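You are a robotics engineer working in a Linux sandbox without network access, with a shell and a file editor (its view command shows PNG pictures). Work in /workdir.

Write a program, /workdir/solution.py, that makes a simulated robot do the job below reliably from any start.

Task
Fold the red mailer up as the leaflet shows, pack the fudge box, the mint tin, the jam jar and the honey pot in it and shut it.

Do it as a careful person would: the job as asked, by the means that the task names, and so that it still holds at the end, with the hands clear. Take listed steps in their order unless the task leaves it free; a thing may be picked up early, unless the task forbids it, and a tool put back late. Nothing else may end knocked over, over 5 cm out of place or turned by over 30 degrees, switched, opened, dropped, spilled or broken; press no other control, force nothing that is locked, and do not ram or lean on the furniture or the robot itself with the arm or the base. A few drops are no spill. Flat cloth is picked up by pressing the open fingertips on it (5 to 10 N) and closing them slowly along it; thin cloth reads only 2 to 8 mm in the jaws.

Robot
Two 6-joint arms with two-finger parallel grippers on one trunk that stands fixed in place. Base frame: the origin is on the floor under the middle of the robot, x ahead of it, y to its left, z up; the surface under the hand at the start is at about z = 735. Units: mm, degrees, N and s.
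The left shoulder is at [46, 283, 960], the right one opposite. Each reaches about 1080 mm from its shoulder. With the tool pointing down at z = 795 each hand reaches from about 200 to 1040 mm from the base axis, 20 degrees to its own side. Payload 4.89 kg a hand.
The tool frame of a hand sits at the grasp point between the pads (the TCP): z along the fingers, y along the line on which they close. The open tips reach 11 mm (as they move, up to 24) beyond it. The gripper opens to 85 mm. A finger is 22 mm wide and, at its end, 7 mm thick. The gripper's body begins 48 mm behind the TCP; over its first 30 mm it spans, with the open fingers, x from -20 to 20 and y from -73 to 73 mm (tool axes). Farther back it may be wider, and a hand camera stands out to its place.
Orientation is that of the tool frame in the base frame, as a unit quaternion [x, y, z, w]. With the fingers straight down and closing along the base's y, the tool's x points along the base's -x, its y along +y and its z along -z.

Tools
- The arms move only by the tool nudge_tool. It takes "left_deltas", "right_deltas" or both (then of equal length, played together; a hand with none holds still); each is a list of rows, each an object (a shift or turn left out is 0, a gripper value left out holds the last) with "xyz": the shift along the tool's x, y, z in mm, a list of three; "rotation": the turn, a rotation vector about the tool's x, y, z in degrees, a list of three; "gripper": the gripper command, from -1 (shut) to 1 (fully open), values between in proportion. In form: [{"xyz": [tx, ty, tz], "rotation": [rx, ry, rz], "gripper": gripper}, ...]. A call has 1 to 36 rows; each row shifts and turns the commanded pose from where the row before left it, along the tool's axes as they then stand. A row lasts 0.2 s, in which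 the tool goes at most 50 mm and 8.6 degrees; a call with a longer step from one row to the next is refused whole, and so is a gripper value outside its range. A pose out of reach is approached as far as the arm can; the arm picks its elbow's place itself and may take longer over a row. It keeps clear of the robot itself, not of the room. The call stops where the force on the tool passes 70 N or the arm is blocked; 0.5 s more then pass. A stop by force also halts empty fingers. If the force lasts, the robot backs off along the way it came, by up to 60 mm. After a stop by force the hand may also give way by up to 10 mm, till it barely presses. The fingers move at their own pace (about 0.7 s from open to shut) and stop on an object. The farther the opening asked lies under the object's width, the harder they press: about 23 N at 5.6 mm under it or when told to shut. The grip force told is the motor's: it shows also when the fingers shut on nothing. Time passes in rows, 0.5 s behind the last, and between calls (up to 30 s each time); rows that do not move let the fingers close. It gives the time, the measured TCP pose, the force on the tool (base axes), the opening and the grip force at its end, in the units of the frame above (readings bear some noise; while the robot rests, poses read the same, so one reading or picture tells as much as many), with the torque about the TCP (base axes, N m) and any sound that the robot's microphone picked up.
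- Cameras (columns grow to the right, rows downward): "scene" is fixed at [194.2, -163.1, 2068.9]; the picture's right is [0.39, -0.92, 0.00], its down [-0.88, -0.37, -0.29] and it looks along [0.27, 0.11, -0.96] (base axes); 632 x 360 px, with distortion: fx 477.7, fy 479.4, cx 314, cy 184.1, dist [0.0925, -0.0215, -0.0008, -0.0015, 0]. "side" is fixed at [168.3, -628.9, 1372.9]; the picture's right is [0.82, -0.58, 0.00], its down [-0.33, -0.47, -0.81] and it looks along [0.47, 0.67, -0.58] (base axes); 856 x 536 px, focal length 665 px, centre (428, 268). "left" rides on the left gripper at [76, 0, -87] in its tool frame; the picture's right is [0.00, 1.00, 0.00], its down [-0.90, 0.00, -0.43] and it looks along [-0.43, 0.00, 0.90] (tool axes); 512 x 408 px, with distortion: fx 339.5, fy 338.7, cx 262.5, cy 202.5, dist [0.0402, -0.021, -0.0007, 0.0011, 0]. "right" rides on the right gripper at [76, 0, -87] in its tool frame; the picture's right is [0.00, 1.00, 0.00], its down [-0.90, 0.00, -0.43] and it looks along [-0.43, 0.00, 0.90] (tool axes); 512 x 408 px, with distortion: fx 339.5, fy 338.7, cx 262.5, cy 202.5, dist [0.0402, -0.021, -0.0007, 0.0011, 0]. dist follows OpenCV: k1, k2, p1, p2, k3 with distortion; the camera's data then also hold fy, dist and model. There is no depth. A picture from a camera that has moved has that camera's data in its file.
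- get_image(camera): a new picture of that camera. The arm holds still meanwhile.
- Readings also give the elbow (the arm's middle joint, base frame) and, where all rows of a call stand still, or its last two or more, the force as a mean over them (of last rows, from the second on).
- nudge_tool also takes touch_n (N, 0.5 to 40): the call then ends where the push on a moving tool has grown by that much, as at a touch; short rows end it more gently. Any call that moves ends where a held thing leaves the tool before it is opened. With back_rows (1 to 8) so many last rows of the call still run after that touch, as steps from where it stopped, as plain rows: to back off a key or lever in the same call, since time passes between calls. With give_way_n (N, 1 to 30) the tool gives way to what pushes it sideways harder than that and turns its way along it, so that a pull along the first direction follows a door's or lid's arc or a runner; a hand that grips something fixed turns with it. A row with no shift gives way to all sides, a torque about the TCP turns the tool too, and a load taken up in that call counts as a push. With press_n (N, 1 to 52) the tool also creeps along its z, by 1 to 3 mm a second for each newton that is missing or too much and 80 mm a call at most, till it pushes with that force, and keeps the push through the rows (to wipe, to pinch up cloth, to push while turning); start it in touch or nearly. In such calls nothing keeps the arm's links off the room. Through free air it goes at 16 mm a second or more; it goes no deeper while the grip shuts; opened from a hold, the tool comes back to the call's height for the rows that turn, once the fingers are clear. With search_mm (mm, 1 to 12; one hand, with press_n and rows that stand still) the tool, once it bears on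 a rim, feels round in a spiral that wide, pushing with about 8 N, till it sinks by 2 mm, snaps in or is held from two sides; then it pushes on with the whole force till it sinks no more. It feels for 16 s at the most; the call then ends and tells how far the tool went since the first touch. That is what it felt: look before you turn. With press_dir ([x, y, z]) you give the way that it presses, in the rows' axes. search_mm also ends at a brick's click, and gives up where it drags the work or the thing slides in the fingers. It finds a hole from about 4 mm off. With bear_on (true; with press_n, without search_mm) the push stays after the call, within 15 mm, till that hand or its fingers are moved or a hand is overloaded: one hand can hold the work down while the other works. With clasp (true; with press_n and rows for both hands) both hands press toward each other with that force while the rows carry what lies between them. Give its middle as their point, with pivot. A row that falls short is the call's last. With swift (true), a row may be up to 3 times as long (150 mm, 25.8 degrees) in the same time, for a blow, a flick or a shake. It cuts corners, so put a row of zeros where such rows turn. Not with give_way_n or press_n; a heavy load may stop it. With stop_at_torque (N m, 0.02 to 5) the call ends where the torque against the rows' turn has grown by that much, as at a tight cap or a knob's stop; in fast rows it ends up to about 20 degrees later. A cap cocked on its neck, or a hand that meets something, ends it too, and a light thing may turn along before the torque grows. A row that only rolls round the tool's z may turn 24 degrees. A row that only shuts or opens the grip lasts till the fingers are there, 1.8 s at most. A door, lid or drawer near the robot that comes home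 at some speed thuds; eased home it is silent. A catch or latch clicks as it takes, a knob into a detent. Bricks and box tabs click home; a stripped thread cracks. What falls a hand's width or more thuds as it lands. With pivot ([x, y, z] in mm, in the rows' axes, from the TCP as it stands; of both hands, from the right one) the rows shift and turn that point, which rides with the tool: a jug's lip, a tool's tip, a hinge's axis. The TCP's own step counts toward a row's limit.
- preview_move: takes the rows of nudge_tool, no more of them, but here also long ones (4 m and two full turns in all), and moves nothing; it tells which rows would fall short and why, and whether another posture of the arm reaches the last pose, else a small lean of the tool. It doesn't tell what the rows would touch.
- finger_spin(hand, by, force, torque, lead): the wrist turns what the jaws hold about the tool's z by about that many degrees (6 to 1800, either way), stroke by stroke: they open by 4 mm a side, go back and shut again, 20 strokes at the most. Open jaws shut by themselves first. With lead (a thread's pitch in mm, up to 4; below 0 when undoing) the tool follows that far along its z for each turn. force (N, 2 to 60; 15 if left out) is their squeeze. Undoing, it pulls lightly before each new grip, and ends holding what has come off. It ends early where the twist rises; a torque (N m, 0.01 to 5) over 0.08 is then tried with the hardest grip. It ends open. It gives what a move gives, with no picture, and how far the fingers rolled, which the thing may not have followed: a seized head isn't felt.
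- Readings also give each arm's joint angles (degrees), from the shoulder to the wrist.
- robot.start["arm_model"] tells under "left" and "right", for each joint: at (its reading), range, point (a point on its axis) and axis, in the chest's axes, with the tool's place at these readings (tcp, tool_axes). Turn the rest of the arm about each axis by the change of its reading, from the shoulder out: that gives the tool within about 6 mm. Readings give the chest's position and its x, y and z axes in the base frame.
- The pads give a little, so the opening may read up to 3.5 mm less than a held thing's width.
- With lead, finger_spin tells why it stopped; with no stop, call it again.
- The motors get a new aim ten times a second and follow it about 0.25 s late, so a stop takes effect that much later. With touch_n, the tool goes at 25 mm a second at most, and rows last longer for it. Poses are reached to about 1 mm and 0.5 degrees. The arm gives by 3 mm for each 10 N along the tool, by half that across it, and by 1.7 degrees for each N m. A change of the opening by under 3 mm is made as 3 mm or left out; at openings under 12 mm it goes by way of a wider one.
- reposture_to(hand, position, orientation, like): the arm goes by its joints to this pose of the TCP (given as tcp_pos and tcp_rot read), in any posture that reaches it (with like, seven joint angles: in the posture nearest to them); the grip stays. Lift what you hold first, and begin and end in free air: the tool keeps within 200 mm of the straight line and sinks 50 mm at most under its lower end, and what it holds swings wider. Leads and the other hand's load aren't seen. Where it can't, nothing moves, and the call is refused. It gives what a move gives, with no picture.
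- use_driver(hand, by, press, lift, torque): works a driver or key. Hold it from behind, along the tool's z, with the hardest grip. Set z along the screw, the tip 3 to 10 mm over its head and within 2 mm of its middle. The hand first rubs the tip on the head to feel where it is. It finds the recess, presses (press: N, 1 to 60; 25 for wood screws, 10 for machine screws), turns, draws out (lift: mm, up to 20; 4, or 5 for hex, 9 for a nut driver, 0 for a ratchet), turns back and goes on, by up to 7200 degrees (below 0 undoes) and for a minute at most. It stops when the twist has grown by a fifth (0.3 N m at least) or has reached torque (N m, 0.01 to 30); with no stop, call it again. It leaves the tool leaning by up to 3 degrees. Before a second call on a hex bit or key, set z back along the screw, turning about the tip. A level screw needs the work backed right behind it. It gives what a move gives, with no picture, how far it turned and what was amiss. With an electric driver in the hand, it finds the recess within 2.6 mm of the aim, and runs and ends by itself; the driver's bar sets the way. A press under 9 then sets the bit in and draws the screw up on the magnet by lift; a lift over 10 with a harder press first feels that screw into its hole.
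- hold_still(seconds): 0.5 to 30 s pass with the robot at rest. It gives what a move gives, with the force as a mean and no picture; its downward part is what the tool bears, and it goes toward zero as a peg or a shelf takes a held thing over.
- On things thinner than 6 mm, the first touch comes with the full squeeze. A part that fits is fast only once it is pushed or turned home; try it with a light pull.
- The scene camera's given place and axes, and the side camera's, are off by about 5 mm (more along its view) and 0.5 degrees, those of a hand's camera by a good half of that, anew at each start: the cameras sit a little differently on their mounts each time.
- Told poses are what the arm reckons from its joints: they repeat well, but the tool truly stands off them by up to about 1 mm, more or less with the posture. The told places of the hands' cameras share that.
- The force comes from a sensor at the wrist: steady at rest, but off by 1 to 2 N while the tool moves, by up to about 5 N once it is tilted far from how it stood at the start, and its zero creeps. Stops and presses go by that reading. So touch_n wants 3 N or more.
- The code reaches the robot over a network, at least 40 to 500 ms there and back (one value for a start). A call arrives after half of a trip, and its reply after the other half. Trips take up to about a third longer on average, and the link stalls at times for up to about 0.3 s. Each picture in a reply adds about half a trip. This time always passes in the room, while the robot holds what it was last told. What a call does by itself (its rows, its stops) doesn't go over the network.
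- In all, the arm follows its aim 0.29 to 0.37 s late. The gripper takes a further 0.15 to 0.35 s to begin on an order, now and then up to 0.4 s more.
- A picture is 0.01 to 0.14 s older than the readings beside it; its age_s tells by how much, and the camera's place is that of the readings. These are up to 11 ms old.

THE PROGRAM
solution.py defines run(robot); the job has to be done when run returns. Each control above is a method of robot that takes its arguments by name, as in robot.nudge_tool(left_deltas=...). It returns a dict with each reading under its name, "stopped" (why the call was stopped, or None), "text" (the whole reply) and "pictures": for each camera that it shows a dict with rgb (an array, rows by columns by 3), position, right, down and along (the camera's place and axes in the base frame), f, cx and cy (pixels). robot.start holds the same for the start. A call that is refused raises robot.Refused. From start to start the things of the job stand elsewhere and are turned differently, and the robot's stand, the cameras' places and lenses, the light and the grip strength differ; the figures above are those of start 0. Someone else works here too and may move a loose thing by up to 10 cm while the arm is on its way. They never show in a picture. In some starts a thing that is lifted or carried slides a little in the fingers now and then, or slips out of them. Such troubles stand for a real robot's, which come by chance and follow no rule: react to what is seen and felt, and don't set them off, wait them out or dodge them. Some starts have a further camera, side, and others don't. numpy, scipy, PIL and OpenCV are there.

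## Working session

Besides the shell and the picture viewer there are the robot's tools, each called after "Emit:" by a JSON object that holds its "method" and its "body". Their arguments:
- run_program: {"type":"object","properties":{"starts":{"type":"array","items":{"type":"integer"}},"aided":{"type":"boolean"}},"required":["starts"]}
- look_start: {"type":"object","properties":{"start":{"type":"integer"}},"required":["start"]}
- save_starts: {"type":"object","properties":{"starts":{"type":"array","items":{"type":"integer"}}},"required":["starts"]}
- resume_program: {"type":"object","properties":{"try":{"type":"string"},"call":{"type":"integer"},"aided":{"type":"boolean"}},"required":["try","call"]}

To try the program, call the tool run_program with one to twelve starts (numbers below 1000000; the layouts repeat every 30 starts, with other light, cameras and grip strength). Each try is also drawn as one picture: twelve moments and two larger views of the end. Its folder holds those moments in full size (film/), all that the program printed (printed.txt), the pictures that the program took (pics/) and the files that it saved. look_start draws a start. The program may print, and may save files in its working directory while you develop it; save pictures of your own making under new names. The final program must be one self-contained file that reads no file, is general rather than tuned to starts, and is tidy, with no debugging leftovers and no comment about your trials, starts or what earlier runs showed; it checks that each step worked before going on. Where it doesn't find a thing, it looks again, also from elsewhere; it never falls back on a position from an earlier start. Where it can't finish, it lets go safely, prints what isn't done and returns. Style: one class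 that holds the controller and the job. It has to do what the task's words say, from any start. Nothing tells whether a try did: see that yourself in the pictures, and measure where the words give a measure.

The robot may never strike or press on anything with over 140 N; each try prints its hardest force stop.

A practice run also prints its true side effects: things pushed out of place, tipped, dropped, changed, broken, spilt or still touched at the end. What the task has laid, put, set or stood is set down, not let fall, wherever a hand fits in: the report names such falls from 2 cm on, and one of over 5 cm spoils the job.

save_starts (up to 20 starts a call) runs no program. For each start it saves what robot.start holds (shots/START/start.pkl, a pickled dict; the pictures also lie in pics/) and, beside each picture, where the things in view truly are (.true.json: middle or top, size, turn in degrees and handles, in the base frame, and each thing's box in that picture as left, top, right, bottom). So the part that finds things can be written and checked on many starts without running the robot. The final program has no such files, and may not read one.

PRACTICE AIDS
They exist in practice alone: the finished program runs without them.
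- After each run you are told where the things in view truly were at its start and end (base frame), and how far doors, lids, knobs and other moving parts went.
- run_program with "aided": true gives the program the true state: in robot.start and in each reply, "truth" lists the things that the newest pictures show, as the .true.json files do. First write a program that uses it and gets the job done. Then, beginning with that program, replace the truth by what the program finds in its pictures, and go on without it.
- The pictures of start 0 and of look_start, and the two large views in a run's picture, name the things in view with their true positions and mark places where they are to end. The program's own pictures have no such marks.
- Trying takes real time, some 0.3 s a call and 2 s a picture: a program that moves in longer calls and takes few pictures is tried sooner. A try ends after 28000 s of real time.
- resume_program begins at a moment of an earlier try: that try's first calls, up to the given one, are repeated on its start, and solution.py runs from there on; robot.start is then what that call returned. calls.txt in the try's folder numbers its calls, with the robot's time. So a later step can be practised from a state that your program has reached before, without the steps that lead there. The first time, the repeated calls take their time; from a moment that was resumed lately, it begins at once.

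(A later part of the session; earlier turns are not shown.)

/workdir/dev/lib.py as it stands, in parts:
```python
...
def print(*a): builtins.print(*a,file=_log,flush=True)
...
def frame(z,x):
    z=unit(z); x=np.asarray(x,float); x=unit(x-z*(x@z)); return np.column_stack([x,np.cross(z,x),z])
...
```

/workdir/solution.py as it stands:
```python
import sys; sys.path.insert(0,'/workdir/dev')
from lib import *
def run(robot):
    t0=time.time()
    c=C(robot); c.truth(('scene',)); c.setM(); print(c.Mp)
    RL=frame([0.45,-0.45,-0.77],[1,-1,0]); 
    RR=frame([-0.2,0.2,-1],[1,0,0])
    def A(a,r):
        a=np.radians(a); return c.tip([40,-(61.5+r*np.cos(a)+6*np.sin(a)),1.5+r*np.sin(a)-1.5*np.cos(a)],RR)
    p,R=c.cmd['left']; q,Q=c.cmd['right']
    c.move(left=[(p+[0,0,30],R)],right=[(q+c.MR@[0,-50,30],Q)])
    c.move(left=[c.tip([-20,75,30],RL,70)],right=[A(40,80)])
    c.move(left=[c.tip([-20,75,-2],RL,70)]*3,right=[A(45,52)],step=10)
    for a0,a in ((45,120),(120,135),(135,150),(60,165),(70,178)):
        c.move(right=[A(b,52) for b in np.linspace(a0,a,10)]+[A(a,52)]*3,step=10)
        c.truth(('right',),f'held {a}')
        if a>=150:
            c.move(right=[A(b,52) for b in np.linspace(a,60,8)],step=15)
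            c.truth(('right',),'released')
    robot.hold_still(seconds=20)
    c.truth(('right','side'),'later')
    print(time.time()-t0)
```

View /workdir/v0.png

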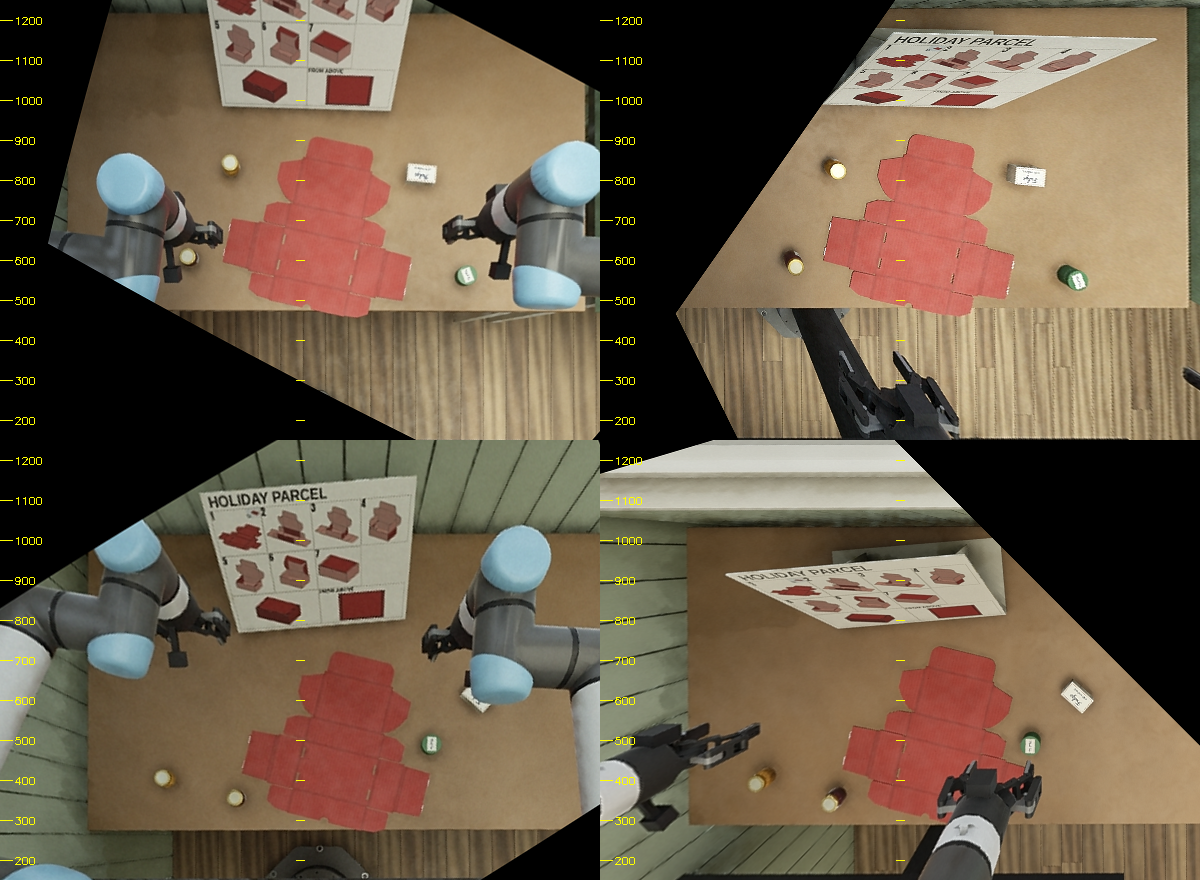

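```bash
mkdir -p /workdir/src; cd /workdir; cat > src/a_head.py <<'E'
"""Fold the red mailer, pack the four treats in it and shut it.

Mailer frame: the origin is on the table under the middle of the base, x runs to
the robot's right along the box, y towards the lid and z up. Motions are written
for the right hand and mirrored in x for the left one.
"""
import cv2
import numpy as np
from scipy.optimize import least_squares
from scipy.spatial.transform import Rotation

RIGHT, LEFT = 1, -1
HAND = {RIGHT: "right", LEFT: "left"}
POINTING_DOWN = np.diag([-1.0, 1.0, -1.0])
CARD = 3.0
HALF_LENGTH, HALF_DEPTH, WALL = 98.0, 61.5, 63.5
PRESS_STIFFNESS = 2.4  # N for each mm that a hand is sent into the table


class Trouble(Exception):
    """A step did not work and trying again did not help."""


def sind(angle):
    return np.sin(np.radians(angle))


def cosd(angle):
    return np.cos(np.radians(angle))


def wrap(angle):
    return (angle + 180.0) % 360.0 - 180.0


def turn_z(angle):
    c, s = cosd(angle), sind(angle)
    return np.array([[c, -s, 0.0], [s, c, 0.0], [0.0, 0.0, 1.0]])


def attitude(lean, yaw):
    """Tool axes of a hand turned by yaw about the vertical, its wrist leaning towards `lean`."""
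    swing = Rotation.from_rotvec(np.radians([-lean[1], lean[0], 0.0])).as_matrix()
    return swing @ turn_z(yaw) @ POINTING_DOWN


def tip_reach(width):
    """How far the fingertips stand beyond the TCP at this opening."""
    return np.sqrt(57.5 ** 2 - (width / 2 - 5.5) ** 2) - 33.0

E
cat > src/b_motion.py <<'E'

class MailerJob:
    def __init__(self, robot):
        self.robot = robot
        self.reading = dict(robot.start)
        self.table = 735.0
        self.box = np.zeros(3)  # x, y and heading of the mailer frame
        self.aim = {}
        self.width = {side: float(self.read(side, "grip_width")) for side in HAND}
        for side in HAND:
            self.take_aim_from_reading(side)

    # ---------------------------------------------------------------- controller

    def read(self, side, name):
        return np.array(self.reading[f"{HAND[side]}_{name}"], float)

    def to_base(self, point):
        return turn_z(self.box[2]) @ point + [self.box[0], self.box[1], self.table]

    def to_mailer(self, point):
        return turn_z(-self.box[2]) @ (point - np.array([self.box[0], self.box[1], self.table]))

    def force(self, side):
        """The force on a hand in the mailer frame, mirrored for the left hand."""
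        return turn_z(-self.box[2]) @ self.read(side, "contact_force") * [side, 1, 1]

    def take_aim_from_reading(self, side):
        axes = Rotation.from_quat(self.read(side, "tcp_rot")).as_matrix()
        up = -axes[:2, 2]
        sine = np.hypot(*up)
        lean = up / max(sine, 1e-9) * np.degrees(np.arctan2(sine, -axes[2, 2]))
        twist = attitude(lean, 0.0).T @ axes
        yaw = -np.degrees(np.arctan2(twist[1, 0], twist[0, 0]))
        near = self.aim[side][5] if side in self.aim else 30.0 * side
        self.aim[side] = np.r_[self.read(side, "tcp_pos"), lean, near + wrap(yaw - near)]

    @staticmethod
    def waypoint(point, lean=(0, 0), yaw=0.0, width=0.0, offset=None):
        """Base frame: the tool point `offset` (by default between the fingertips) lies at `point`."""
        offset = (0.0, 0.0, tip_reach(width)) if offset is None else offset
        return np.r_[point, lean, yaw, offset, width].astype(float)

    def at(self, side, point, lean=(0, 0), yaw=0.0, width=0.0, finger=0):
        """A waypoint in the mailer frame; finger = 1 or -1 puts that pad's inner edge at the point."""
        lean = turn_z(self.box[2])[:2, :2] @ [side * lean[0], lean[1]]
        offset = (0.0, side * finger * width / 2, tip_reach(width))
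        return self.waypoint(self.to_base(np.multiply(point, [side, 1, 1])), lean,
                             side * yaw + self.box[2] + 90.0, width, offset)

    def shifted(self, side, shift, width=None):
        """The present aim, moved by a shift in the (mirrored) mailer frame."""
        aim = self.aim[side]
        point = aim[:3] + turn_z(self.box[2]) @ np.multiply(shift, [side, 1, 1])
        return self.waypoint(point, aim[3:5], aim[5], self.width[side] if width is None else width, (0, 0, 0))

    def interpolate(self, side, path, step, turn):
        """One TCP pose and opening for each row along a list of waypoints."""
        poses, last = [], self.aim[side]
        for goal in path:
            offset = goal[6:9]
            start = np.r_[last[:3] + attitude(last[3:5], last[5]) @ offset, last[3:]]
            change = goal[:6] - start
            angle = np.hypot(*change[3:5]) + abs(change[5])
            swing = np.radians(angle) * np.linalg.norm(offset)
            length = np.linalg.norm(change[:3])
            count = int(np.ceil(max(length / step, (length + swing) / 49.0, angle / turn, 1.0) - 1e-6))
            for part in np.arange(1, count + 1) / count:
                pose = start + part * change
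                last = np.r_[pose[:3] - attitude(pose[3:5], pose[5]) @ offset, pose[3:]]
                poses.append(np.r_[last, goal[9]])
        return poses

    def rows(self, side, poses):
        rows, last = [], self.aim[side]
        for pose in poses:
            axes, new_axes = attitude(last[3:5], last[5]), attitude(pose[3:5], pose[5])
            rows.append({"xyz": (axes.T @ (pose[:3] - last[:3])).tolist(),
                         "rotation": Rotation.from_matrix(axes.T @ new_axes).as_rotvec(degrees=True).tolist(),
                         "gripper": float(np.clip(pose[6] / 42.5 - 1.0, -1.0, 1.0))})
            last = pose
        return rows

    def move(self, paths, step=45.0, turn=8.5, **options):
        """Run the hands in `paths` through their waypoints; returns why the motion stopped, if it did."""
        poses = {side: self.interpolate(side, path, step, turn) for side, path in paths.items()}
        count = max(map(len, poses.values()))
        poses = {side: own + own[-1:] * (count - len(own)) for side, own in poses.items()}
        for first in range(0, count, 36):
            batch = {side: own[first:first + 36] for side, own in poses.items()}
            reply = self.robot.nudge_tool(**options, **{
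                f"{HAND[side]}_deltas": self.rows(side, own) for side, own in batch.items()})
            self.reading.update(reply)
            for side, own in batch.items():
                self.aim[side], self.width[side] = own[-1][:6], own[-1][6]
                if reply["stopped"]:
                    self.take_aim_from_reading(side)
            if reply["stopped"]:
                return reply["stopped"]
        return None

    def pause(self, side, rows=3):
        """Waypoints that keep a hand still, so that its fingers and its force reading settle."""
        return [self.shifted(side, (0, 0, 0))] * rows

E
cat > dev/harness.py <<'E'

# ======================= dev harness =======================
import builtins, time, pickle, traceback, os
np.set_printoptions(suppress=True,precision=1,linewidth=220)
_log=open('/workdir/log.txt','a')
def log(*a): builtins.print(*a,file=_log,flush=True)
SHORT={'front wall':'FW','back wall':'BW','lid':'LID','tuck flap':'TUCK','left lid wing':'lW','right lid wing':'rW','left front ear':'lFE','right front ear':'rFE','left back ear':'lBE','right back ear':'rBE','left outer wall':'lO','right outer wall':'rO','left wall top':'lT','right wall top':'rT','left inner wall':'lI','right inner wall':'rI'}
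class Dev(MailerJob):
    verbose=True
    def __init__(s,robot):
        super().__init__(robot); s.things={}; s.n=0
        for t in robot.start.get('truth',[]): s.things[t['name']]=t
    def move(s,paths,**k):
        r=super().move(paths,**k)
        if s.verbose:
            extra=' | '.join(l for l in s.reading['text'].split('\n') if l and not l.startswith(('left_','right_','t:','chest','left joints','right joints')))
            out=f"t{s.reading['t']:.1f}"
            for side in paths:
                ax=Rotation.from_quat(s.read(side,'tcp_rot')).as_matrix(); w=float(s.read(side,'grip_width')); p=s.read(side,'tcp_pos')
                tip=s.to_mailer(p+ax@[0,0,tip_reach(max(w,0))])*[side,1,1]
                err=turn_z(-s.box[2])@(p-s.aim[side][:3])*[side,1,1]
                out+=f" {HAND[side][0].upper()} tip{tip} e{err} F{s.force(side)} w{w:.1f}".replace('  ',' ').replace('[ ','[')
            log(out,extra[:200])
        return r
    def truth(s,label='',cams=('scene','side'),setbox=False):
        seen={}
        for c in cams:
            try: r=s.robot.get_image(camera=c)
            except s.robot.Refused: continue
            for t in r.get('truth',[]): s.things[t['name']]=t; seen[t['name']]=t
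        m=seen.get('red mailer',{})
        log('==',label,m.get('centre'),m.get('yaw'),'tilt',m.get('tilt'),' '.join(f"{SHORT[n[11:]]}={t['now']:.0f}" for n,t in sorted(seen.items()) if 'now' in t))
        if setbox: s.setbox()
        return seen
    def setbox(s):
        m=s.things['red mailer']; s.box=np.array([m['centre'][0],m['centre'][1],m['yaw']],float)
def run(robot):
    t0=time.time(); j=Dev(robot); log('-----------',time.strftime('%H:%M:%S'))
    try: experiment(j)
    except Exception: log(traceback.format_exc())
    log('real',round(time.time()-t0))
E
cat > build.py <<'E'
import sys,glob,re
parts=sorted(glob.glob('/workdir/src/*.py'))
txt=''.join(open(p).read() for p in parts if not(p.endswith('z_run.py') and len(sys.argv)>1))
if len(sys.argv)>1: txt+=open('/workdir/dev/harness.py').read()+open(sys.argv[1]).read()
open('/workdir/solution.py','w').write(txt); compile(txt,'solution.py','exec'); open('/workdir/log.txt','w').close()
E
cat > src/e_fold.py <<'E'
    # ---------------------------------------------------------------- folding

    def drag(self, goal, force=6.0):
        """Slide and turn the flat blank towards a pose with both hands' fingertips pressed on it."""
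        middle, radius = np.array([0.0, 40.0, 0.0]), 100.0
        turn = np.clip(wrap(goal[2] - self.box[2]), -70.0, 70.0)
        start = self.to_base(middle)
        end = np.r_[goal[:2], self.table] + turn_z(goal[2]) @ middle

        def contact(side, part, height):
            angle = turn * (part - 0.5)
            out = turn_z(angle) @ [0.0, -side, 0.0]
            point = start + part * (end - start) + radius * out + [0, 0, height]
            return self.waypoint(point, 15.0 * out[:2], angle + 90.0 * side, 30.0)

        low = CARD + 11.0 * sind(15.0) - force / PRESS_STIFFNESS
        self.move({side: [contact(side, 0, 90.0), contact(side, 0, 15.0)] for side in HAND})
        self.move({side: [contact(side, 0, low)] * 3 for side in HAND}, step=6.0)
        parts = np.linspace(0, 1, 2 + int(max(abs(turn) / 5.0, np.linalg.norm(end - start) / 12.0)))
        self.move({side: [contact(side, part, low) for part in parts] for side in HAND})
        self.move({side: [contact(side, 1, 15.0), contact(side, 1, 90.0)] for side in HAND}, step=20.0)

    def hold(self, side, x, y, lean=30.0, force=18.0, width=70.0, top=CARD, yaw=90.0):
        """Pin the mailer down with two spread fingertips, the hand leaning away from the work."""
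        touch = top + 11.0 * sind(lean)

        def over(height):
            return self.at(side, (x, y, height), (lean, 0), yaw, width)

        self.move({side: [over(95.0), over(touch + 8.0)]})
        self.move({side: [over(touch - force / PRESS_STIFFNESS)] * 3}, step=5.0)

    def let_go(self, side, out=0.0):
        self.move({side: [self.shifted(side, (0, 0, 12)), self.shifted(side, (0, 0, 30)), self.shifted(side, (out, 0, 110))]})

E
cat > dev/x1.py <<'E'
def experiment(j):
    j.truth('start',setbox=True)
    j.drag(np.array([478+105.,0,-90.]))
    j.truth('dragged',setbox=True)
    j.move({RIGHT:[j.at(RIGHT,(160,-110,120),(0,0),90,70)]})
    j.hold(LEFT,30,10)
    j.truth('held',setbox=True)
    # front wall: finger=+1 is the finger on the robot's side at yaw 90
    def P(a,r,tilt,lean=0,under=0):
        return j.at(RIGHT,(55,-(HALF_DEPTH+r*cosd(a)+under*sind(a)),1.5+r*sind(a)-under*cosd(a)),(lean,-tilt),90,70,finger=1)
    j.move({RIGHT:[j.at(RIGHT,(55,-130,40),(0,-12),90,70,1),j.at(RIGHT,(55,-130,-6),(0,-12),90,70,1)]})
    j.move({RIGHT:[j.at(RIGHT,(55,-121,-6),(0,-12),90,70,1)]*3},step=3)
    j.move({RIGHT:[P(a,60,12+a*0.5,0,7) for a in range(0,31,3)]})
    j.truth('30')
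    j.move({RIGHT:[P(a,np.interp(a,[30,70],[57,48]),np.interp(a,[30,60,120],[27,27,0]),np.interp(a,[30,90],[0,15]),np.interp(a,[30,60],[7,1.5])) for a in range(35,141,5)]})
    j.truth('140')
    j.move({RIGHT:[P(a,48,np.interp(a,[60,120],[27,0]),15,1.5) for a in range(130,59,-10)]+[P(60,100,20,15,1.5)]})
    j.truth('rel')
E
python3 build.py dev/x1.py
```

```text
(no output)
```

Emit:
{"method": "run_program", "body": {"starts": [23], "aided": true}}

```text
start 23: the program ran to its end; ended at 33 s after 24 calls; force stops 0; side effects: gift box is still touched; picture: runs/014_start23/film.png
truly, at the start (base frame, mm): red mailer middle [612.0, -38.0, 736.0], turned -102.0 degrees; fudge box middle [820.0, -294.0, 746.0], turned 84.0 degrees; red mailer inside top [616.0, -39.0, 738.0], turned -102.0 degrees; mint tin middle [570.0, -405.0, 747.0], turned -159.0 degrees; jam jar middle [611.0, 277.0, 753.0], turned 24.0 degrees; honey pot middle [839.0, 176.0, 753.0], turned 43.0 degrees; red mailer left inner wall middle [653.0, 157.0, 736.0], turned to 0.0 degrees (shut 90.0, open 0.0); red mailer left wall top middle [646.0, 123.0, 736.0], turned to 0.0 degrees (shut 90.0, open 0.0); red mailer left front ear middle [548.0, 101.0, 736.0], turned to -0.0 degrees (shut 90.0, open 0.0); red mailer left outer wall middle [639.0, 89.0, 736.0], turned to 0.0 degrees (shut 90.0, open 0.0); red mailer right inner wall middle [570.0, -233.0, 736.0], turned to 0.0 degrees (shut 90.0, open 0.0); red mailer right wall top middle [577.0, -199.0, 736.0], turned to 0.0 degrees (shut 90.0, open 0.0); red mailer right outer wall middle [584.0, -165.0, 736.0], turned to 0.0 degrees (shut 90.0, open 0.0); red mailer left back ear middle [727.0, 63.0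, 736.0], turned to 0.0 degrees (shut 90.0, open 0.0); red mailer right back ear middle [676.0, -177.0, 736.0], turned to 0.0 degrees (shut 90.0, open 0.0); red mailer right front ear middle [496.0, -138.0, 736.0], turned to -0.0 degrees (shut 90.0, open 0.0)
truly, at the end (base frame, mm): red mailer middle [602.0, -10.0, 736.0], turned -98.0 degrees; fudge box middle [820.0, -294.0, 746.0], turned 84.0 degrees; red mailer inside top [606.0, -11.0, 738.0], turned -98.0 degrees; mint tin middle [570.0, -405.0, 747.0], turned -159.0 degrees; jam jar middle [611.0, 277.0, 753.0], turned 24.0 degrees; honey pot middle [839.0, 176.0, 753.0], turned 43.0 degrees; red mailer back wall middle [694.0, -23.0, 736.0], turned to 0.0 degrees (shut 90.0, open 0.0); red mailer left outer wall middle [619.0, 119.0, 737.0], turned to 0.0 degrees (shut 90.0, open 0.0); red mailer front wall middle [510.0, 3.0, 737.0], turned to 1.0 degrees (shut 90.0, open 0.0); red mailer left back ear middle [709.0, 99.0, 737.0], turned to 0.0 degrees (shut 90.0, open 0.0); red mailer right front ear middle [494.0, -119.0, 737.0], turned to 0.0 degrees (shut 90.0, open 0.0); red mailer left wall top middle [624.0, 153.0, 737.0], turned to 0.3 degrees (shut 90.0, open 0.0); red mailer left front ear middle [527.0, 124.0, 737.0], turned to 0.0 degrees (shut 90.0, open 0.0); red mailer right outer wall middle [584.0, -139.0, 736.0], turned to 0.0 degrees (shut 90.0, open 0.0); red mailer left inner wall middle [629.0, 187.0, 737.0], turned to 0.1 degrees (shut 90.0, open 0.0); red mailer right wall top middle [579.0, -173.0, 737.0], turned to 0.1 degrees (shut 90.0, open 0.0)
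truly, parts that move: red mailer left inner wall turns from 90 (shut) to 0 (open) degrees: 0 at the start, 0 to 0.1 on the way, 0.1 at the end; red mailer left wall top turns from 90 (shut) to 0 (open) degrees: 0 at the start, 0 to 0.3 on the way, 0.3 at the end; red mailer left front ear turns from 90 (shut) to 0 (open) degrees: -0 at the start, -0 to -0 on the way, 0 at the end; red mailer left outer wall turns from 90 (shut) to 0 (open) degrees: 0 at the start, 0 to 0 on the way, 0 at the end; red mailer right inner wall turns from 90 (shut) to 0 (open) degrees: 0 at the start, 0 to 0 on the way, 0 at the end; red mailer right wall top turns from 90 (shut) to 0 (open) degrees: 0 at the start, 0 to 0.1 on the way, 0.1 at the end; red mailer right outer wall turns from 90 (shut) to 0 (open) degrees: 0 at the start, 0 to 0 on the way, 0 at the end; red mailer left back ear turns from 90 (shut) to 0 (open) degrees: 0 at the start, 0 to 0 on the way, 0 at the end
```

```bash
cd /workdir; cat log.txt
```

```text
----------- 07:35:44
== start [612.0, -38.0, 736.0] -102.0 tilt 0 lBE=0 lFE=-0 lI=0 lO=0 lT=0 rBE=0 rFE=-0 rI=0 rO=0 rT=0
t4.3 R tip[100.1 50.2 14.8] e[0.7 -0.2 -0.2] F[-0.6 -0.1 -0.1] w30.4 L tip[98.8 30.2 15.6] e[-0.7 0.7 0.6] F[0. 0.7 0.9] w30.4 
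t5.9 R tip[100.  50.4  5.3] e[0.5 -0.  2. ] F[-0.3 -1.4 5.2] w30.4 L tip[98.7 29.3 4.5] e[-0.8 -0.3 1.2] F[-0.  0.9 0.6] w30.4 
t7.8 R tip[56.1 33.7 5.6] e[0.5 -0.2 2.3] F[1.8 0.7 3.8] w30.4 L tip[134.4 -28.2  4.9] e[-0.1 -0.2 1.5] F[-0.9 0.7 2.8] w30.4 
t9.6 R tip[55.9 33.5 90.1] e[0.3 -0.4 0.1] F[-0.8 -0.3 -0.7] w30.4 L tip[134.4 -28.3 90.4] e[-0.1 -0.2 0.4] F[-0.2 0.2 -1. ] w30.4 
== dragged [602.0, -10.0, 737.0] -98.0 tilt 0 BW=0 lBE=0 lFE=0 lI=0 lO=-0 lT=0 rBE=0 rI=0 rO=0 rT=0
t11.5 R tip[160.9 -110.4 120. ] e[0.9 -0.5 -0.2] F[-0.3 -0.2 0. ] w70.4 
t13.4 L tip[28.8 10.4 17.2] e[-1.2 0.4 0.5] F[0.2 0.7 -0.4] w70.4 
t16.1 L tip[28.6 10.7 7.1] e[-0.2 0.7 7.9] F[1. -2.8 16.2] w62.0 
== held [601.0, -10.0, 736.0] -98.0 tilt 0 BW=0 FW=0 lBE=0 lFE=0 lI=0 lO=0 lT=0 rFE=0 rO=0 rT=0
t18.2 R tip[55.2 -96.  1.7] e[0.2 -0.1 0.3] F[-0.4 -0.1 -0.2] w70.4 
t19.9 R tip[55.1 -87.4  0.9] e[0.1 -0.6 -0.5] F[-1.1 -1.7 -1.6] w70.4 
t22.9 R tip[55.4 -86.3 42.2] e[0.4 -0.5 0.7] F[-0.9 -0.7 -0.9] w70.4 
== 30 [602.0, -10.0, 736.0] -98.0 tilt 0 BW=0 FW=1 lBE=0 lFE=0 lI=0 lO=0 lT=0 rFE=0 rO=0 rT=0
t28.5 R tip[55.5 8.9 34. ] e[0.5 -0.4 0.4] F[-1.5 -0.2 0. ] w70.4 
== 140 [602.0, -10.0, 736.0] -98.0 tilt 0 BW=0 FW=1 lBE=0 lFE=0 lO=0 lT=0 rBE=0 rFE=0 rO=0 rT=0
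t32.5 R tip[56.7 -80.  99. ] e[0.1 -0.1 -0.3] F[-0.9 -0.6 -1.1] w70.4 
== rel [602.0, -10.0, 736.0] -98.0 tilt 0 BW=0 FW=1 lBE=0 lFE=0 lI=0 lO=0 lT=0 rFE=0 rO=0 rT=0
real 46
```

```bash
cd /workdir; python3 - <<'E'
import re
p='src/b_motion.py'; t=open(p).read()
t=t.replace('''                if reply["stopped"]:
                    self.take_aim_from_reading(side)
''','''                if reply["stopped"] or "press_n" in options:
                    self.take_aim_from_reading(side)
''')
t=t.replace('''    def pause(self''','''    def press(self, paths, force, direction=(0, 0, -1), **options):
        """Run waypoints while pushing with a set force along a (mirrored) mailer-frame direction."""
        side = next(iter(paths))
        along = turn_z(self.box[2]) @ np.multiply(direction, [side, 1, 1])
        in_tool = attitude(self.aim[side][3:5], self.aim[side][5]).T @ along
        return self.move(paths, press_n=force, press_dir=in_tool.tolist(), **options)

    def pause(self''')
open(p,'w').write(t)
p='src/e_fold.py'; t=open(p).read()
a=t.index('        low = CARD'); b=t.index('        self.move({side: [contact(side, 1, 15.0)')
t=t[:a]+'''        low = CARD + 11.0 * sind(15.0)
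        self.move({side: [contact(side, 0, 90.0), contact(side, 0, 15.0), contact(side, 0, low)] for side in HAND})
        parts = np.linspace(0, 1, 2 + int(max(abs(turn) / 5.0, np.linalg.norm(end - start) / 12.0)))
        self.press({side: [contact(side, part, low) for part in np.r_[[0] * 4, parts]] for side in HAND}, force)
'''+t[b:]
t=t.replace('''        self.move({side: [over(95.0), over(touch + 8.0)]})
        self.move({side: [over(touch - force / PRESS_STIFFNESS)] * 3}, step=5.0)
''','''        self.move({side: [over(95.0), over(touch + 10.0), over(touch + 1.0)]})
        self.press({side: self.pause(side, 5)}, force, bear_on=True)
''')
open(p,'w').write(t)
E
cat > dev/x1.py <<'E'
def experiment(j):
    j.truth('start',setbox=True)
    for goal,f in (((583,0,-90),8),((620,0,-50),14),((600,20,-110),5),((583,0,-90),10),((583,0,-90),10)):
        j.drag(np.array(goal,float),f)
        j.truth(f'dragged {goal} {f}',('scene',),setbox=True)
    j.move({RIGHT:[j.at(RIGHT,(160,-110,120),(0,0),90,70)]})
    j.hold(LEFT,30,10)
    j.truth('held',setbox=True)
    log(j.reading['text'])
E
python3 build.py dev/x1.py
```

```text
(no output)
```

Emit:
{"method": "run_program", "body": {"starts": [23], "aided": true}}

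```text
start 23: the program ran to its end; ended at 42 s after 27 calls; force stops 0; side effects: gift box is still touched; picture: runs/015_start23/film.png
truly, at the start (base frame, mm): red mailer middle [612.0, -38.0, 736.0], turned -102.0 degrees; fudge box middle [820.0, -294.0, 746.0], turned 84.0 degrees; red mailer inside top [616.0, -39.0, 738.0], turned -102.0 degrees; mint tin middle [570.0, -405.0, 747.0], turned -159.0 degrees; jam jar middle [611.0, 277.0, 753.0], turned 24.0 degrees; honey pot middle [839.0, 176.0, 753.0], turned 43.0 degrees; red mailer left inner wall middle [653.0, 157.0, 736.0], turned to 0.0 degrees (shut 90.0, open 0.0); red mailer left wall top middle [646.0, 123.0, 736.0], turned to 0.0 degrees (shut 90.0, open 0.0); red mailer left front ear middle [548.0, 101.0, 736.0], turned to -0.0 degrees (shut 90.0, open 0.0); red mailer left outer wall middle [639.0, 89.0, 736.0], turned to 0.0 degrees (shut 90.0, open 0.0); red mailer right inner wall middle [570.0, -233.0, 736.0], turned to 0.0 degrees (shut 90.0, open 0.0); red mailer right wall top middle [577.0, -199.0, 736.0], turned to 0.0 degrees (shut 90.0, open 0.0); red mailer right outer wall middle [584.0, -165.0, 736.0], turned to 0.0 degrees (shut 90.0, open 0.0); red mailer left back ear middle [727.0, 63.0, 736.0], turned to 0.0 degrees (shut 90.0, open 0.0); red mailer right back ear middle [676.0, -177.0, 736.0], turned to 0.0 degrees (shut 90.0, open 0.0); red mailer right front ear middle [496.0, -138.0, 736.0], turned to -0.0 degrees (shut 90.0, open 0.0)
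truly, at the end (base frame, mm): red mailer middle [586.0, 0.0, 736.0], turned -89.0 degrees; fudge box middle [820.0, -294.0, 746.0], turned 84.0 degrees; red mailer inside top [590.0, 0.0, 738.0], turned -89.0 degrees; mint tin middle [570.0, -405.0, 747.0], turned -159.0 degrees; jam jar middle [611.0, 277.0, 753.0], turned 24.0 degrees; honey pot middle [823.0, 207.0, 753.0], turned 45.0 degrees; red mailer back wall middle [679.0, 2.0, 736.0], turned to 0.0 degrees (shut 90.0, open 0.0); red mailer left outer wall middle [583.0, 130.0, 736.0], turned to 0.0 degrees (shut 90.0, open 0.0); red mailer front wall middle [494.0, -3.0, 737.0], turned to 0.2 degrees (shut 90.0, open 0.0); red mailer left back ear middle [675.0, 124.0, 737.0], turned to 0.0 degrees (shut 90.0, open 0.0); red mailer left wall top middle [582.0, 164.0, 737.0], turned to 0.4 degrees (shut 90.0, open 0.0); red mailer left front ear middle [492.0, 120.0, 737.0], turned to 0.1 degrees (shut 90.0, open 0.0); red mailer right front ear middle [498.0, -125.0, 737.0], turned to 0.1 degrees (shut 90.0, open 0.0); red mailer left inner wall middle [581.0, 199.0, 737.0], turned to 0.1 degrees (shut 90.0, open 0.0); red mailer right outer wall middle [589.0, -130.0, 737.0], turned to 0.0 degrees (shut 90.0, open 0.0); red mailer right wall top middle [590.0, -165.0, 737.0], turned to 0.1 degrees (shut 90.0, open 0.0)
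truly, parts that move: red mailer left inner wall turns from 90 (shut) to 0 (open) degrees: 0 at the start, 0 to 0.1 on the way, 0.1 at the end; red mailer left wall top turns from 90 (shut) to 0 (open) degrees: 0 at the start, 0 to 0.4 on the way, 0.4 at the end; red mailer left front ear turns from 90 (shut) to 0 (open) degrees: -0 at the start, -0 to 0.1 on the way, 0.1 at the end; red mailer left outer wall turns from 90 (shut) to 0 (open) degrees: 0 at the start, 0 to 0 on the way, 0 at the end; red mailer right inner wall turns from 90 (shut) to 0 (open) degrees: 0 at the start, 0 to 0 on the way, 0 at the end; red mailer right wall top turns from 90 (shut) to 0 (open) degrees: 0 at the start, 0 to 0.1 on the way, 0.1 at the end; red mailer right outer wall turns from 90 (shut) to 0 (open) degrees: 0 at the start, 0 to 0 on the way, 0 at the end; red mailer left back ear turns from 90 (shut) to 0 (open) degrees: 0 at the start, 0 to 0.1 on the way, 0 at the end
```

```bash
cd /workdir; cat log.txt
```

```text
----------- 07:37:52
== start [612.0, -38.0, 736.0] -102.0 tilt 0 lBE=0 lFE=-0 lI=0 lO=0 lT=0 rBE=0 rFE=-0 rI=0 rO=0 rT=0
t4.5 R tip[99.8 49.9 5.8] e[0.4 -0.6 -0. ] F[-0.7 -0. -0.2] w30.4 L tip[99. 29.6 6.5] e[-0.4 0.1 0.7] F[-0.2 -0.2 -0.3] w30.4 
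t7.9 R tip[57.1 35.  5.1] e[0. 0. 0.] F[4. 0.2 8.1] w30.4 L tip[133.2 -26.5  4.2] e[-0. 0. 0.] F[-2.2 1.9 7.5] w30.4 
t9.6 R tip[55.2 32.7 87.3] e[-0.4 -0.9 -2.8] F[-0.7 -0.2 -0.9] w30.4 L tip[135.4 -28.9 85.9] e[0.7 -0.7 -4.1] F[0.  0.7 -1.7] w30.1 
== dragged (583, 0, -90) 8 [596.0, -4.0, 737.0] -95.0 tilt 0 BW=0 lBE=0 lFE=0 lI=0 lO=-0 lT=0 rBE=0 rI=0 rO=0 rT=0
t12.2 R tip[94.1 9.4 5.2] e[-1.1 -0.5 -0.7] F[0.6 -1.5 5.3] w30.4 L tip[96.1 69.5 4.2] e[0.7 -0.4 -1.6] F[1.1 -1.8 6.8] w30.4 
t15.9 R tip[53.9 96.4 5.1] e[0. 0. 0.] F[3.6 -4.3 12.8] w31.3 L tip[124.2  7.4  4.2] e[-0. 0. 0.] F[0.2 6.3 11.9] w31.3 
t17.1 R tip[53.5 97.9 43.4] e[0. 0. 0.] F[-0.8 0.2 -0.4] w30.1 L tip[122.4  3.1 40.8] e[-0. 0. 0.] F[-0.3 0.4 -0.7] w30.1 stopped in row 3 (left hand): the held thing left the tool; the commanded pose is now the measured one
== dragged (620, 0, -50) 14 [614.0, 1.0, 736.0] -66.0 tilt 0 BW=0 lBE=-0 lI=0 lO=0 lT=0 rBE=0 rFE=0 rI=0 rO=0 rT=0
t19.0 R tip[99.9 36.8 6.2] e[-0.  0.3 0.4] F[-0.2 0.8 -0.2] w30.1 L tip[99.9 44.1 6.6] e[-0.1 0.5 0.8] F[-0.7 -0.2 0.3] w30.1 
t22.7 R tip[75.4 -47.5  5.3] e[0. 0. 0.] F[0.8 1.8 6.3] w30.4 L tip[65.7 95.8 4.5] e[-0. 0. 0.] F[2.6 1.3 5.3] w30.1 
t24.4 R tip[73.4 -49.3 88. ] e[-0.8 -1.1 -2. ] F[-0.9 0.5 -0.4] w30.1 L tip[64.4 95.4 88.8] e[-0.2 -0.3 -1.2] F[0.2 -0.1 -1. ] w30.1 
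== dragged (600, 20, -110) 5 [606.0, 7.0, 737.0] -86.0 tilt 0 BW=-0 lBE=0 lW=0 lO=0 lT=0 rBE=0 rFE=0 rI=0 rO=0 rT=0
t26.8 R tip[98.8 35.4 5.3] e[-1.1 -1. -0.6] F[-2. -1.9 6.4] w30.4 L tip[98.4 43.3 4.9] e[-1.4 -0.3 -0.9] F[-1.  0.6 1. ] w30.1 
t29.1 R tip[106.5  7.3  5.2] e[0. 0. 0.] F[0.6 3.8 6.8] w30.4 L tip[91.4 29.2 4.5] e[-0. 0. 0.] F[3.6 4.7 8.9] w30.7 
t30.9 R tip[107.8  4.2 85.4] e[0.2 -1.6 -4.6] F[-0.3 0.2 -0.7] w30.1 L tip[89.9 25.5 85.1] e[-1.3 -1.3 -4.9] F[-0.6 0.1 -0.5] w30.1 
== dragged (583, 0, -90) 10 [588.0, 0.0, 736.0] -88.0 tilt 0 BW=0 lBE=0 lI=0 lO=0 lT=0 rBE=0 rFE=0 rI=0 rO=0 rT=0
t32.6 R tip[100.4 36.7  5.2] e[0.3 -1.5 -0.6] F[0.7 -0.8 8.8] w30.4 L tip[98.9 39.8 4.6] e[-1. -1.9 -1.3] F[0. -0.4 8.6] w30.1 
t34.5 R tip[101.3 29.9  5.2] e[0. 0. 0.] F[-1.7 4.4 8.9] w30.4 L tip[98.4 39.2 4.4] e[-0. 0. 0.] F[2.5 1.6 10.5] w30.1 
t36.3 R tip[100.9 28.2 85.3] e[-0.3 -1.3 -4.7] F[-1.2 0. -0.7] w30.1 L tip[97.5 39. 85.8] e[-1.1 -1.1 -4.2] F[-0.  1.4 -1.1] w30.1 
== dragged (583, 0, -90) 10 [586.0, 0.0, 737.0] -89.0 tilt 0 BW=0 lBE=0 lI=0 lO=-0 lT=0 rBE=0 rFE=0 rI=0 rO=-0 rT=0
t38.1 R tip[160.2 -111.1 117.4] e[0.3 -1. -2.7] F[-0.1 0.5 -0.5] w70.1 
t40.0 L tip[28.3 8.5 7.3] e[-1.6 -1.5 -2.3] F[0. -0.2 1.7] w70.1 
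t41.7 L tip[28.5 8.7 7.1] e[-0. 0. 0.] F[-1.3 -1.2 17.4] w71.6 
== held [586.0, 0.0, 736.0] -89.0 tilt 0 BW=0 FW=0 lBE=0 lFE=0 lI=0 lO=0 lT=0 rFE=0 rO=0 rT=0
t: 41.7
left_tcp_pos: [594.2, 36.7, 755.8]
left_tcp_rot: [0.679, 0.685, -0.186, 0.186]
left_contact_force: [-1.2, -1.3, 17.4]
left_mean force: [-1.17, -0.88, 14.61]
left_still pressing with: 18
left_torque: [0.0, 0.27, -0.2]
left_grip_width: 71.6
left_finger_force: 6.2
left_joint angles: [13.0, 40.2, 0.0, 108.2, 156.1, 60.4, -74.4]
left_elbow: [326.0, 352.0, 1285.0]
right_tcp_pos: [477.5, -162.2, 868.4]
right_tcp_rot: [0.713, -0.701, -0.003, 0.003]
right_contact_force: [0.4, 0.3, -0.3]
right_mean force: [0.42, 0.33, -0.26]
right_torque: [-0.02, 0.06, 0.0]
right_grip_width: 70.1
right_finger_force: 0.0
right_joint angles: [15.8, 11.6, 0.0, 120.9, 132.0, 89.9, -75.2]
right_elbow: [140.0, -390.0, 1376.0]
left joints allow a turn about the tool's z of: [100.0, -250.0]
chest position: [-0.4, -0.0, 959.9]
chest axes: [[1.0, 0.0, 0.0004], [0.0, 1.0, 0.0], [-0.0004, 0.0, 1.0]]
real 58
```

```bash
cd /workdir; python3 - <<'E'
p='src/a_head.py'; t=open(p).read()
t=t.replace('import cv2\n','import re\n\nimport cv2\n')
open(p,'w').write(t)
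p='src/b_motion.py'; t=open(p).read()
a=t.index('    def move(self'); b=t.index('    def press(self')
t=t[:a]+'''    def move(self, paths, step=45.0, turn=8.5, carrying=False, **options):
        """Run the hands in `paths` through their waypoints; returns why the motion stopped, if it did."""
        poses = {side: self.interpolate(side, path, step, turn) for side, path in paths.items()}
        while any(poses.values()):
            count = min(36, max(map(len, poses.values())))
            batch = {side: (own + own[-1:] * count)[:count] for side, own in poses.items() if own}
            reply = self.robot.nudge_tool(**options, **{
                f"{HAND[side]}_deltas": self.rows(side, own) for side, own in batch.items()})
            self.reading.update(reply)
            stopped = reply["stopped"]
            for side, own in batch.items():
                self.aim[side], self.width[side] = own[-1][:6], own[-1][6]
                if stopped or "press_n" in options:
                    self.take_aim_from_reading(side)
            if not stopped:
                poses = {side: own[count:] for side, own in poses.items()}
            elif "left the tool" in stopped and not carrying:
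                # Empty fingers that spring back from a push look like a lost load: go on.
                row = re.search(r"row (\\d+)", stopped)
                done = int(row.group(1)) if row else count
                for side, own in batch.items():
                    rest = [np.r_[pose[:6], 0, 0, 0, pose[6]] for pose in poses[side][done - 1:] or own[-1:]]
                    poses[side] = self.interpolate(side, rest, 49.0, 8.55)
            else:
                return stopped
        return None

    def free_move(self, paths, **options):
        """A motion that ends in free air, where the reading shows what the arm is really told."""
        stopped = self.move(paths, **options)
        for side in paths:
            if np.linalg.norm(self.read(side, "tcp_pos") - self.aim[side][:3]) > 1.5:
                self.take_aim_from_reading(side)
        return stopped

'''+t[b:]
open(p,'w').write(t)
p='src/e_fold.py'; t=open(p).read()
a=t.index('    def drag('); b=t.index('    def hold(')
t=t[:a]+'''    def drag(self, goal, force=12.0):
        """Slide and turn the flat blank towards a pose, a fingertip pressed on each of two small panels."""
        middle = np.array([0.0, 65.0, 0.0])
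        turn = wrap(goal[2] - self.box[2])
        start = self.to_base(middle)
        shift = np.r_[goal[:2], self.table] + turn_z(goal[2]) @ middle - start
        parts = np.linspace(0, 1, 2 + int(max(abs(turn) / 4.0, np.linalg.norm(shift) / 15.0)))

        def track(spot):
            return np.array([start + part * shift + turn_z(self.box[2] + part * turn) @ (np.r_[spot, 0] - middle)
                             for part in parts])

        def merit(pair):
            across = pair[LEFT] - pair[RIGHT]
            slant = np.abs(np.degrees(np.arctan2(across[:, 0], across[:, 1])))
            fine = (slant < 58) & (np.minimum(pair[LEFT][:, 0], pair[RIGHT][:, 0]) > self.edge + 20)
            return int(np.cumprod(fine).sum()), -slant.max()

        pairs = [{side: track(a), -side: track(b)} for a, b in DRAG_SPOTS for side in HAND]
        pair = max(pairs, key=merit)
        count = merit(pair)[0]

        def contact(side, index, height):
            yaw = 60.0 * side + turn * (parts[index] - parts[count - 1] / 2)
            return self.waypoint(pair[side][index] + [0, 0, height], (0, 0), yaw, 12.0)

        self.free_move({side: [contact(side, 0, 90.0), contact(side, 0, CARD + 4.0)] for side in HAND})
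        self.press({side: [contact(side, index, CARD + 4.0) for index in [0] * 5 + list(range(count))] for side in HAND}, force)
        self.free_move({side: [self.shifted(side, (0, 0, 15)), self.shifted(side, (0, 0, 90))] for side in HAND})
        return pair[RIGHT][0],pair[LEFT][0],turn*parts[count-1]

'''+t[b:]
t=t.replace('''        self.move({side: [over(95.0), over(touch + 10.0), over(touch + 1.0)]})''','''        self.free_move({side: [over(95.0), over(touch + 12.0), over(touch + 4.0)]})''').replace('self.pause(side, 5)','self.pause(side, 6)').replace("        self.move({side: [self.shifted(side, (0, 0, 12))","        self.free_move({side: [self.shifted(side, (0, 0, 12))")
open(p,'w').write(t)
p='src/a_head.py'; t=open(p).read()
t=t.replace('''PRESS_STIFFNESS = 2.4  # N for each mm that a hand is sent into the table
''','''DRAG_SPOTS = [((195, 0), (-195, 0)), ((112, 192), (-122, -90)), ((-112, 192), (122, -90)),
              ((112, 192), (122, -90)), ((-112, 192), (-122, -90)), ((122, 92), (-195, 0)), ((-122, 92), (195, 0))]
''')
open(p,'w').write(t)
E
cat > dev/x1.py <<'E'
def experiment(j):
    j.edge=478
    j.truth('start',setbox=True)
    for goal,f in (((610,-20,-140),12),((610,0,-60),12),((583,0,-90),12),((583,0,-90),12)):
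        r=j.drag(np.array(goal,float),f); log(j.to_mailer(r[0]),j.to_mailer(r[1]),r[2])
        j.truth(f'dragged {goal} {f}',('scene',),setbox=True)
E
python3 build.py dev/x1.py
```

```text
(no output)
```

Emit:
{"method": "run_program", "body": {"starts": [23], "aided": true}}

```text
start 23: the program ran to its end; ended at 30 s after 18 calls; force stops 0; side effects: none; picture: runs/016_start23/film.png
truly, at the start (base frame, mm): red mailer middle [612.0, -38.0, 736.0], turned -102.0 degrees; fudge box middle [820.0, -294.0, 746.0], turned 84.0 degrees; red mailer inside top [616.0, -39.0, 738.0], turned -102.0 degrees; mint tin middle [570.0, -405.0, 747.0], turned -159.0 degrees; jam jar middle [611.0, 277.0, 753.0], turned 24.0 degrees; honey pot middle [839.0, 176.0, 753.0], turned 43.0 degrees; red mailer left inner wall middle [653.0, 157.0, 736.0], turned to 0.0 degrees (shut 90.0, open 0.0); red mailer left wall top middle [646.0, 123.0, 736.0], turned to 0.0 degrees (shut 90.0, open 0.0); red mailer left front ear middle [548.0, 101.0, 736.0], turned to -0.0 degrees (shut 90.0, open 0.0); red mailer left outer wall middle [639.0, 89.0, 736.0], turned to 0.0 degrees (shut 90.0, open 0.0); red mailer right inner wall middle [570.0, -233.0, 736.0], turned to 0.0 degrees (shut 90.0, open 0.0); red mailer right wall top middle [577.0, -199.0, 736.0], turned to 0.0 degrees (shut 90.0, open 0.0); red mailer right outer wall middle [584.0, -165.0, 736.0], turned to 0.0 degrees (shut 90.0, open 0.0); red mailer left back ear middle [727.0, 63.0, 736.0], turned to 0.0 degrees (shut 90.0, open 0.0); red mailer right back ear middle [676.0, -177.0, 736.0], turned to 0.0 degrees (shut 90.0, open 0.0); red mailer right front ear middle [496.0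, -138.0, 736.0], turned to -0.0 degrees (shut 90.0, open 0.0)
truly, at the end (base frame, mm): red mailer middle [594.0, -1.0, 737.0], turned -86.0 degrees; fudge box middle [816.0, -308.0, 746.0], turned 100.0 degrees; red mailer inside top [598.0, -1.0, 738.0], turned -86.0 degrees; mint tin middle [570.0, -405.0, 747.0], turned -159.0 degrees; jam jar middle [611.0, 277.0, 753.0], turned 24.0 degrees; honey pot middle [837.0, 183.0, 753.0], turned 42.0 degrees; red mailer left inner wall middle [581.0, 198.0, 737.0], turned to 0.2 degrees (shut 90.0, open 0.0); red mailer right inner wall middle [606.0, -200.0, 737.0], turned to 0.2 degrees (shut 90.0, open 0.0); red mailer left wall top middle [583.0, 164.0, 737.0], turned to -0.2 degrees (shut 90.0, open 0.0); red mailer right wall top middle [604.0, -166.0, 737.0], turned to -0.2 degrees (shut 90.0, open 0.0); red mailer right outer wall middle [602.0, -131.0, 737.0], turned to 0.0 degrees (shut 90.0, open 0.0); red mailer left outer wall middle [586.0, 129.0, 737.0], turned to 0.0 degrees (shut 90.0, open 0.0); red mailer right front ear middle [510.0, -129.0, 737.0], turned to 0.2 degrees (shut 90.0, open 0.0); red mailer left back ear middle [678.0, 127.0, 737.0], turned to 0.0 degrees (shut 90.0, open 0.0); red mailer left front ear middle [495.0, 115.0, 737.0], turned to 0.0 degrees (shut 90.0, open 0.0); red mailer right back ear middle [693.0, -117.0, 737.0], turned to 0.1 degrees (shut 90.0, open 0.0)
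truly, parts that move: red mailer left inner wall turns from 90 (shut) to 0 (open) degrees: 0 at the start, 0 to 0.2 on the way, 0.2 at the end; red mailer left wall top turns from 90 (shut) to 0 (open) degrees: 0 at the start, -0.2 to 0 on the way, -0.2 at the end; red mailer left front ear turns from 90 (shut) to 0 (open) degrees: -0 at the start, -0 to -0 on the way, 0 at the end; red mailer left outer wall turns from 90 (shut) to 0 (open) degrees: 0 at the start, -0.1 to 0 on the way, 0 at the end; red mailer right inner wall turns from 90 (shut) to 0 (open) degrees: 0 at the start, 0 to 0.2 on the way, 0.2 at the end; red mailer right wall top turns from 90 (shut) to 0 (open) degrees: 0 at the start, -0.2 to 0.4 on the way, -0.2 at the end; red mailer right outer wall turns from 90 (shut) to 0 (open) degrees: 0 at the start, 0 to 0 on the way, 0 at the end; red mailer left back ear turns from 90 (shut) to 0 (open) degrees: 0 at the start, 0 to 0 on the way, 0 at the end
```

```bash
cd /workdir; cat log.txt; cat runs/016*/calls.txt | tail -5
```

```text
----------- 07:40:53
== start [612.0, -38.0, 736.0] -102.0 tilt 0 lBE=0 lFE=-0 lI=0 lO=0 lT=0 rBE=0 rFE=-0 rI=0 rO=0 rT=0
t3.5 R tip[122.5 91.7  7.2] e[0.4 -0.3 0.2] F[0. 0. 0.2] w12.1 L tip[195.1  0.2  7. ] e[-0.  0.2 0. ] F[0.2 0.2 -0.4] w12.1 
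t7.7 R tip[135.2 -5.4  2.3] e[0. 0. 0.] F[-1.3 6.5 11.8] w12.4 L tip[171.7 114.4  1.4] e[-0. 0. 0.] F[2.9 -1.6 8.2] w12.1 
t9.0 R tip[136.2 -7.4 86. ] e[1. -1.7 -6.3] F[-0.3 -0.1 -0.2] w12.1 L tip[171.7 114.1 87.3] e[0. -0.3 -4.1] F[-0.3 0.4 -0.5] w12.1 
[122.  92.   0.] [-195.   -0.    0.] -38.0
== dragged (610, -20, -140) 12 [608.0, -32.0, 737.0] -129.0 tilt 0 BW=0 lBE=0 lI=0 lO=0 lT=-0 rBE=-0 rI=-0 rW=0 rO=-0 rT=0
t10.8 R tip[121.9 91.9  7.6] e[-0.1 -0.1 0.6] F[-0.2 -0.4 0.8] w12.1 L tip[194.5  1.2  7.6] e[-0.4 1.1 0.6] F[-0.1 0.1 0. ] w12.1 
t16.3 R tip[-67.6 129.4  2.6] e[0. 0. 0.] F[4.  1.9 10.6] w12.1 L tip[98.4 -198.1  2. ] e[-0. 0. 0.] F[4.2 3.1 12.6] w12.4 
t17.7 R tip[-68. 128.6 87. ] e[-0.4 -0.7 -5.6] F[0.2 1. -0.6] w12.1 L tip[97.4 -199.4  86.4] e[-0.9 -1.1 -5.6] F[-0.  0.3 -0.7] w12.1 
[122.  92.   0.] [-195.   -0.    0.] 69.0
== dragged (610, 0, -60) 12 [613.0, 16.0, 737.0] -75.0 tilt 0 BW=-0 lFE=0 lI=-0 lO=0 lT=0 LID=0 rBE=-0 rW=0 rO=0 rT=0
t19.8 R tip[194.1 -0.4  7.5] e[-0.8 -0.4 0.5] F[-0.5 0.7 -0.2] w12.1 L tip[194.5 -0.1  7.8] e[-0.5 0.  0.8] F[0.4 -0.2 -0.1] w12.1 
t22.5 R tip[195. -80.4  2.5] e[0. 0. 0.] F[-1.7 6. 11.3] w12.1 L tip[181.  16.2  1.9] e[-0. 0. 0.] F[1.4 -2.9 9.5] w12.4 
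t23.9 R tip[195.1 -82.5 86.4] e[0.2 -1.9 -6.1] F[-0.3 0.2 -0.5] w12.1 L tip[180.9 16.7 86.9] e[-0.1 0.5 -5. ] F[-0.4 -0. -0.4] w12.1 
[195.   0.   0.] [-195.   -0.    0.] -15.0
== dragged (583, 0, -90) 12 [600.0, 1.0, 737.0] -84.0 tilt 0 lBE=0 lFE=0 lI=0 lO=0 lT=-0 rBE=0 rFE=0 rI=0 rO=0 rT=-0
t25.6 R tip[195.3 -0.7  8.5] e[0.3 -0.7 1.5] F[-0.5 -0.  0.2] w12.1 L tip[194.5 -0.7  7.6] e[-0.4 -0.7 0.6] F[-0. -0.6 0.4] w12.1 
t28.0 R tip[192.4 -34.1  2.5] e[0. 0. 0.] F[-2.  5.8 11. ] w12.4 L tip[193.7  2.7  1.6] e[-0. 0. 0.] F[-1.1 -4.3 11.9] w12.4 
t29.3 R tip[193. -35.7 86.5] e[0.6 -1.4 -6. ] F[0.2 0.3 -0.4] w12.1 L tip[194.8  3.2 86.2] e[1.1 0.4 -5.4] F[0.8 -0. -0.2] w12.1 
[195.  -0.   0.] [-195.   -0.    0.] -6.0
== dragged (583, 0, -90) 12 [594.0, -1.0, 737.0] -86.0 tilt 0 lBE=0 lFE=0 lI=0 lO=0 lT=-0 rBE=0 rFE=0 rI=0 rO=0 rT=-0
real 42
14 24.0 s get_image
15 25.6 s nudge_tool
16 28.0 s nudge_tool
17 29.3 s nudge_tool
18 29.5 s get_image
```

```bash
cd /workdir; cat > dev/x1.py <<'E'
def experiment(j):
    j.edge=478
    j.truth('start',('scene',),setbox=True)
    j.hold(LEFT,60,0,force=35)
    for name,p,d,w in (('card y',(190,-30,7),(0,1,0),12),('card x',(120,0,7),(1,0,0),12),('table y',(260,-30,4),(0,1,0),12)):
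        j.free_move({RIGHT:[j.at(RIGHT,np.add(p,(0,0,40)),(0,0),90,w),j.at(RIGHT,p,(0,0),90,w)]})
        j.press({RIGHT:j.pause(RIGHT,8)},15)
        for k in range(3):
            j.move({RIGHT:[j.shifted(RIGHT,np.multiply(d,(4,4,15)[k]))]},step=3)
        j.move({RIGHT:j.pause(RIGHT,10)})
        j.free_move({RIGHT:[j.shifted(RIGHT,(0,0,40))]})
        j.truth(name,('scene',))
E
python3 build.py dev/x1.py
```

```text
(no output)
```

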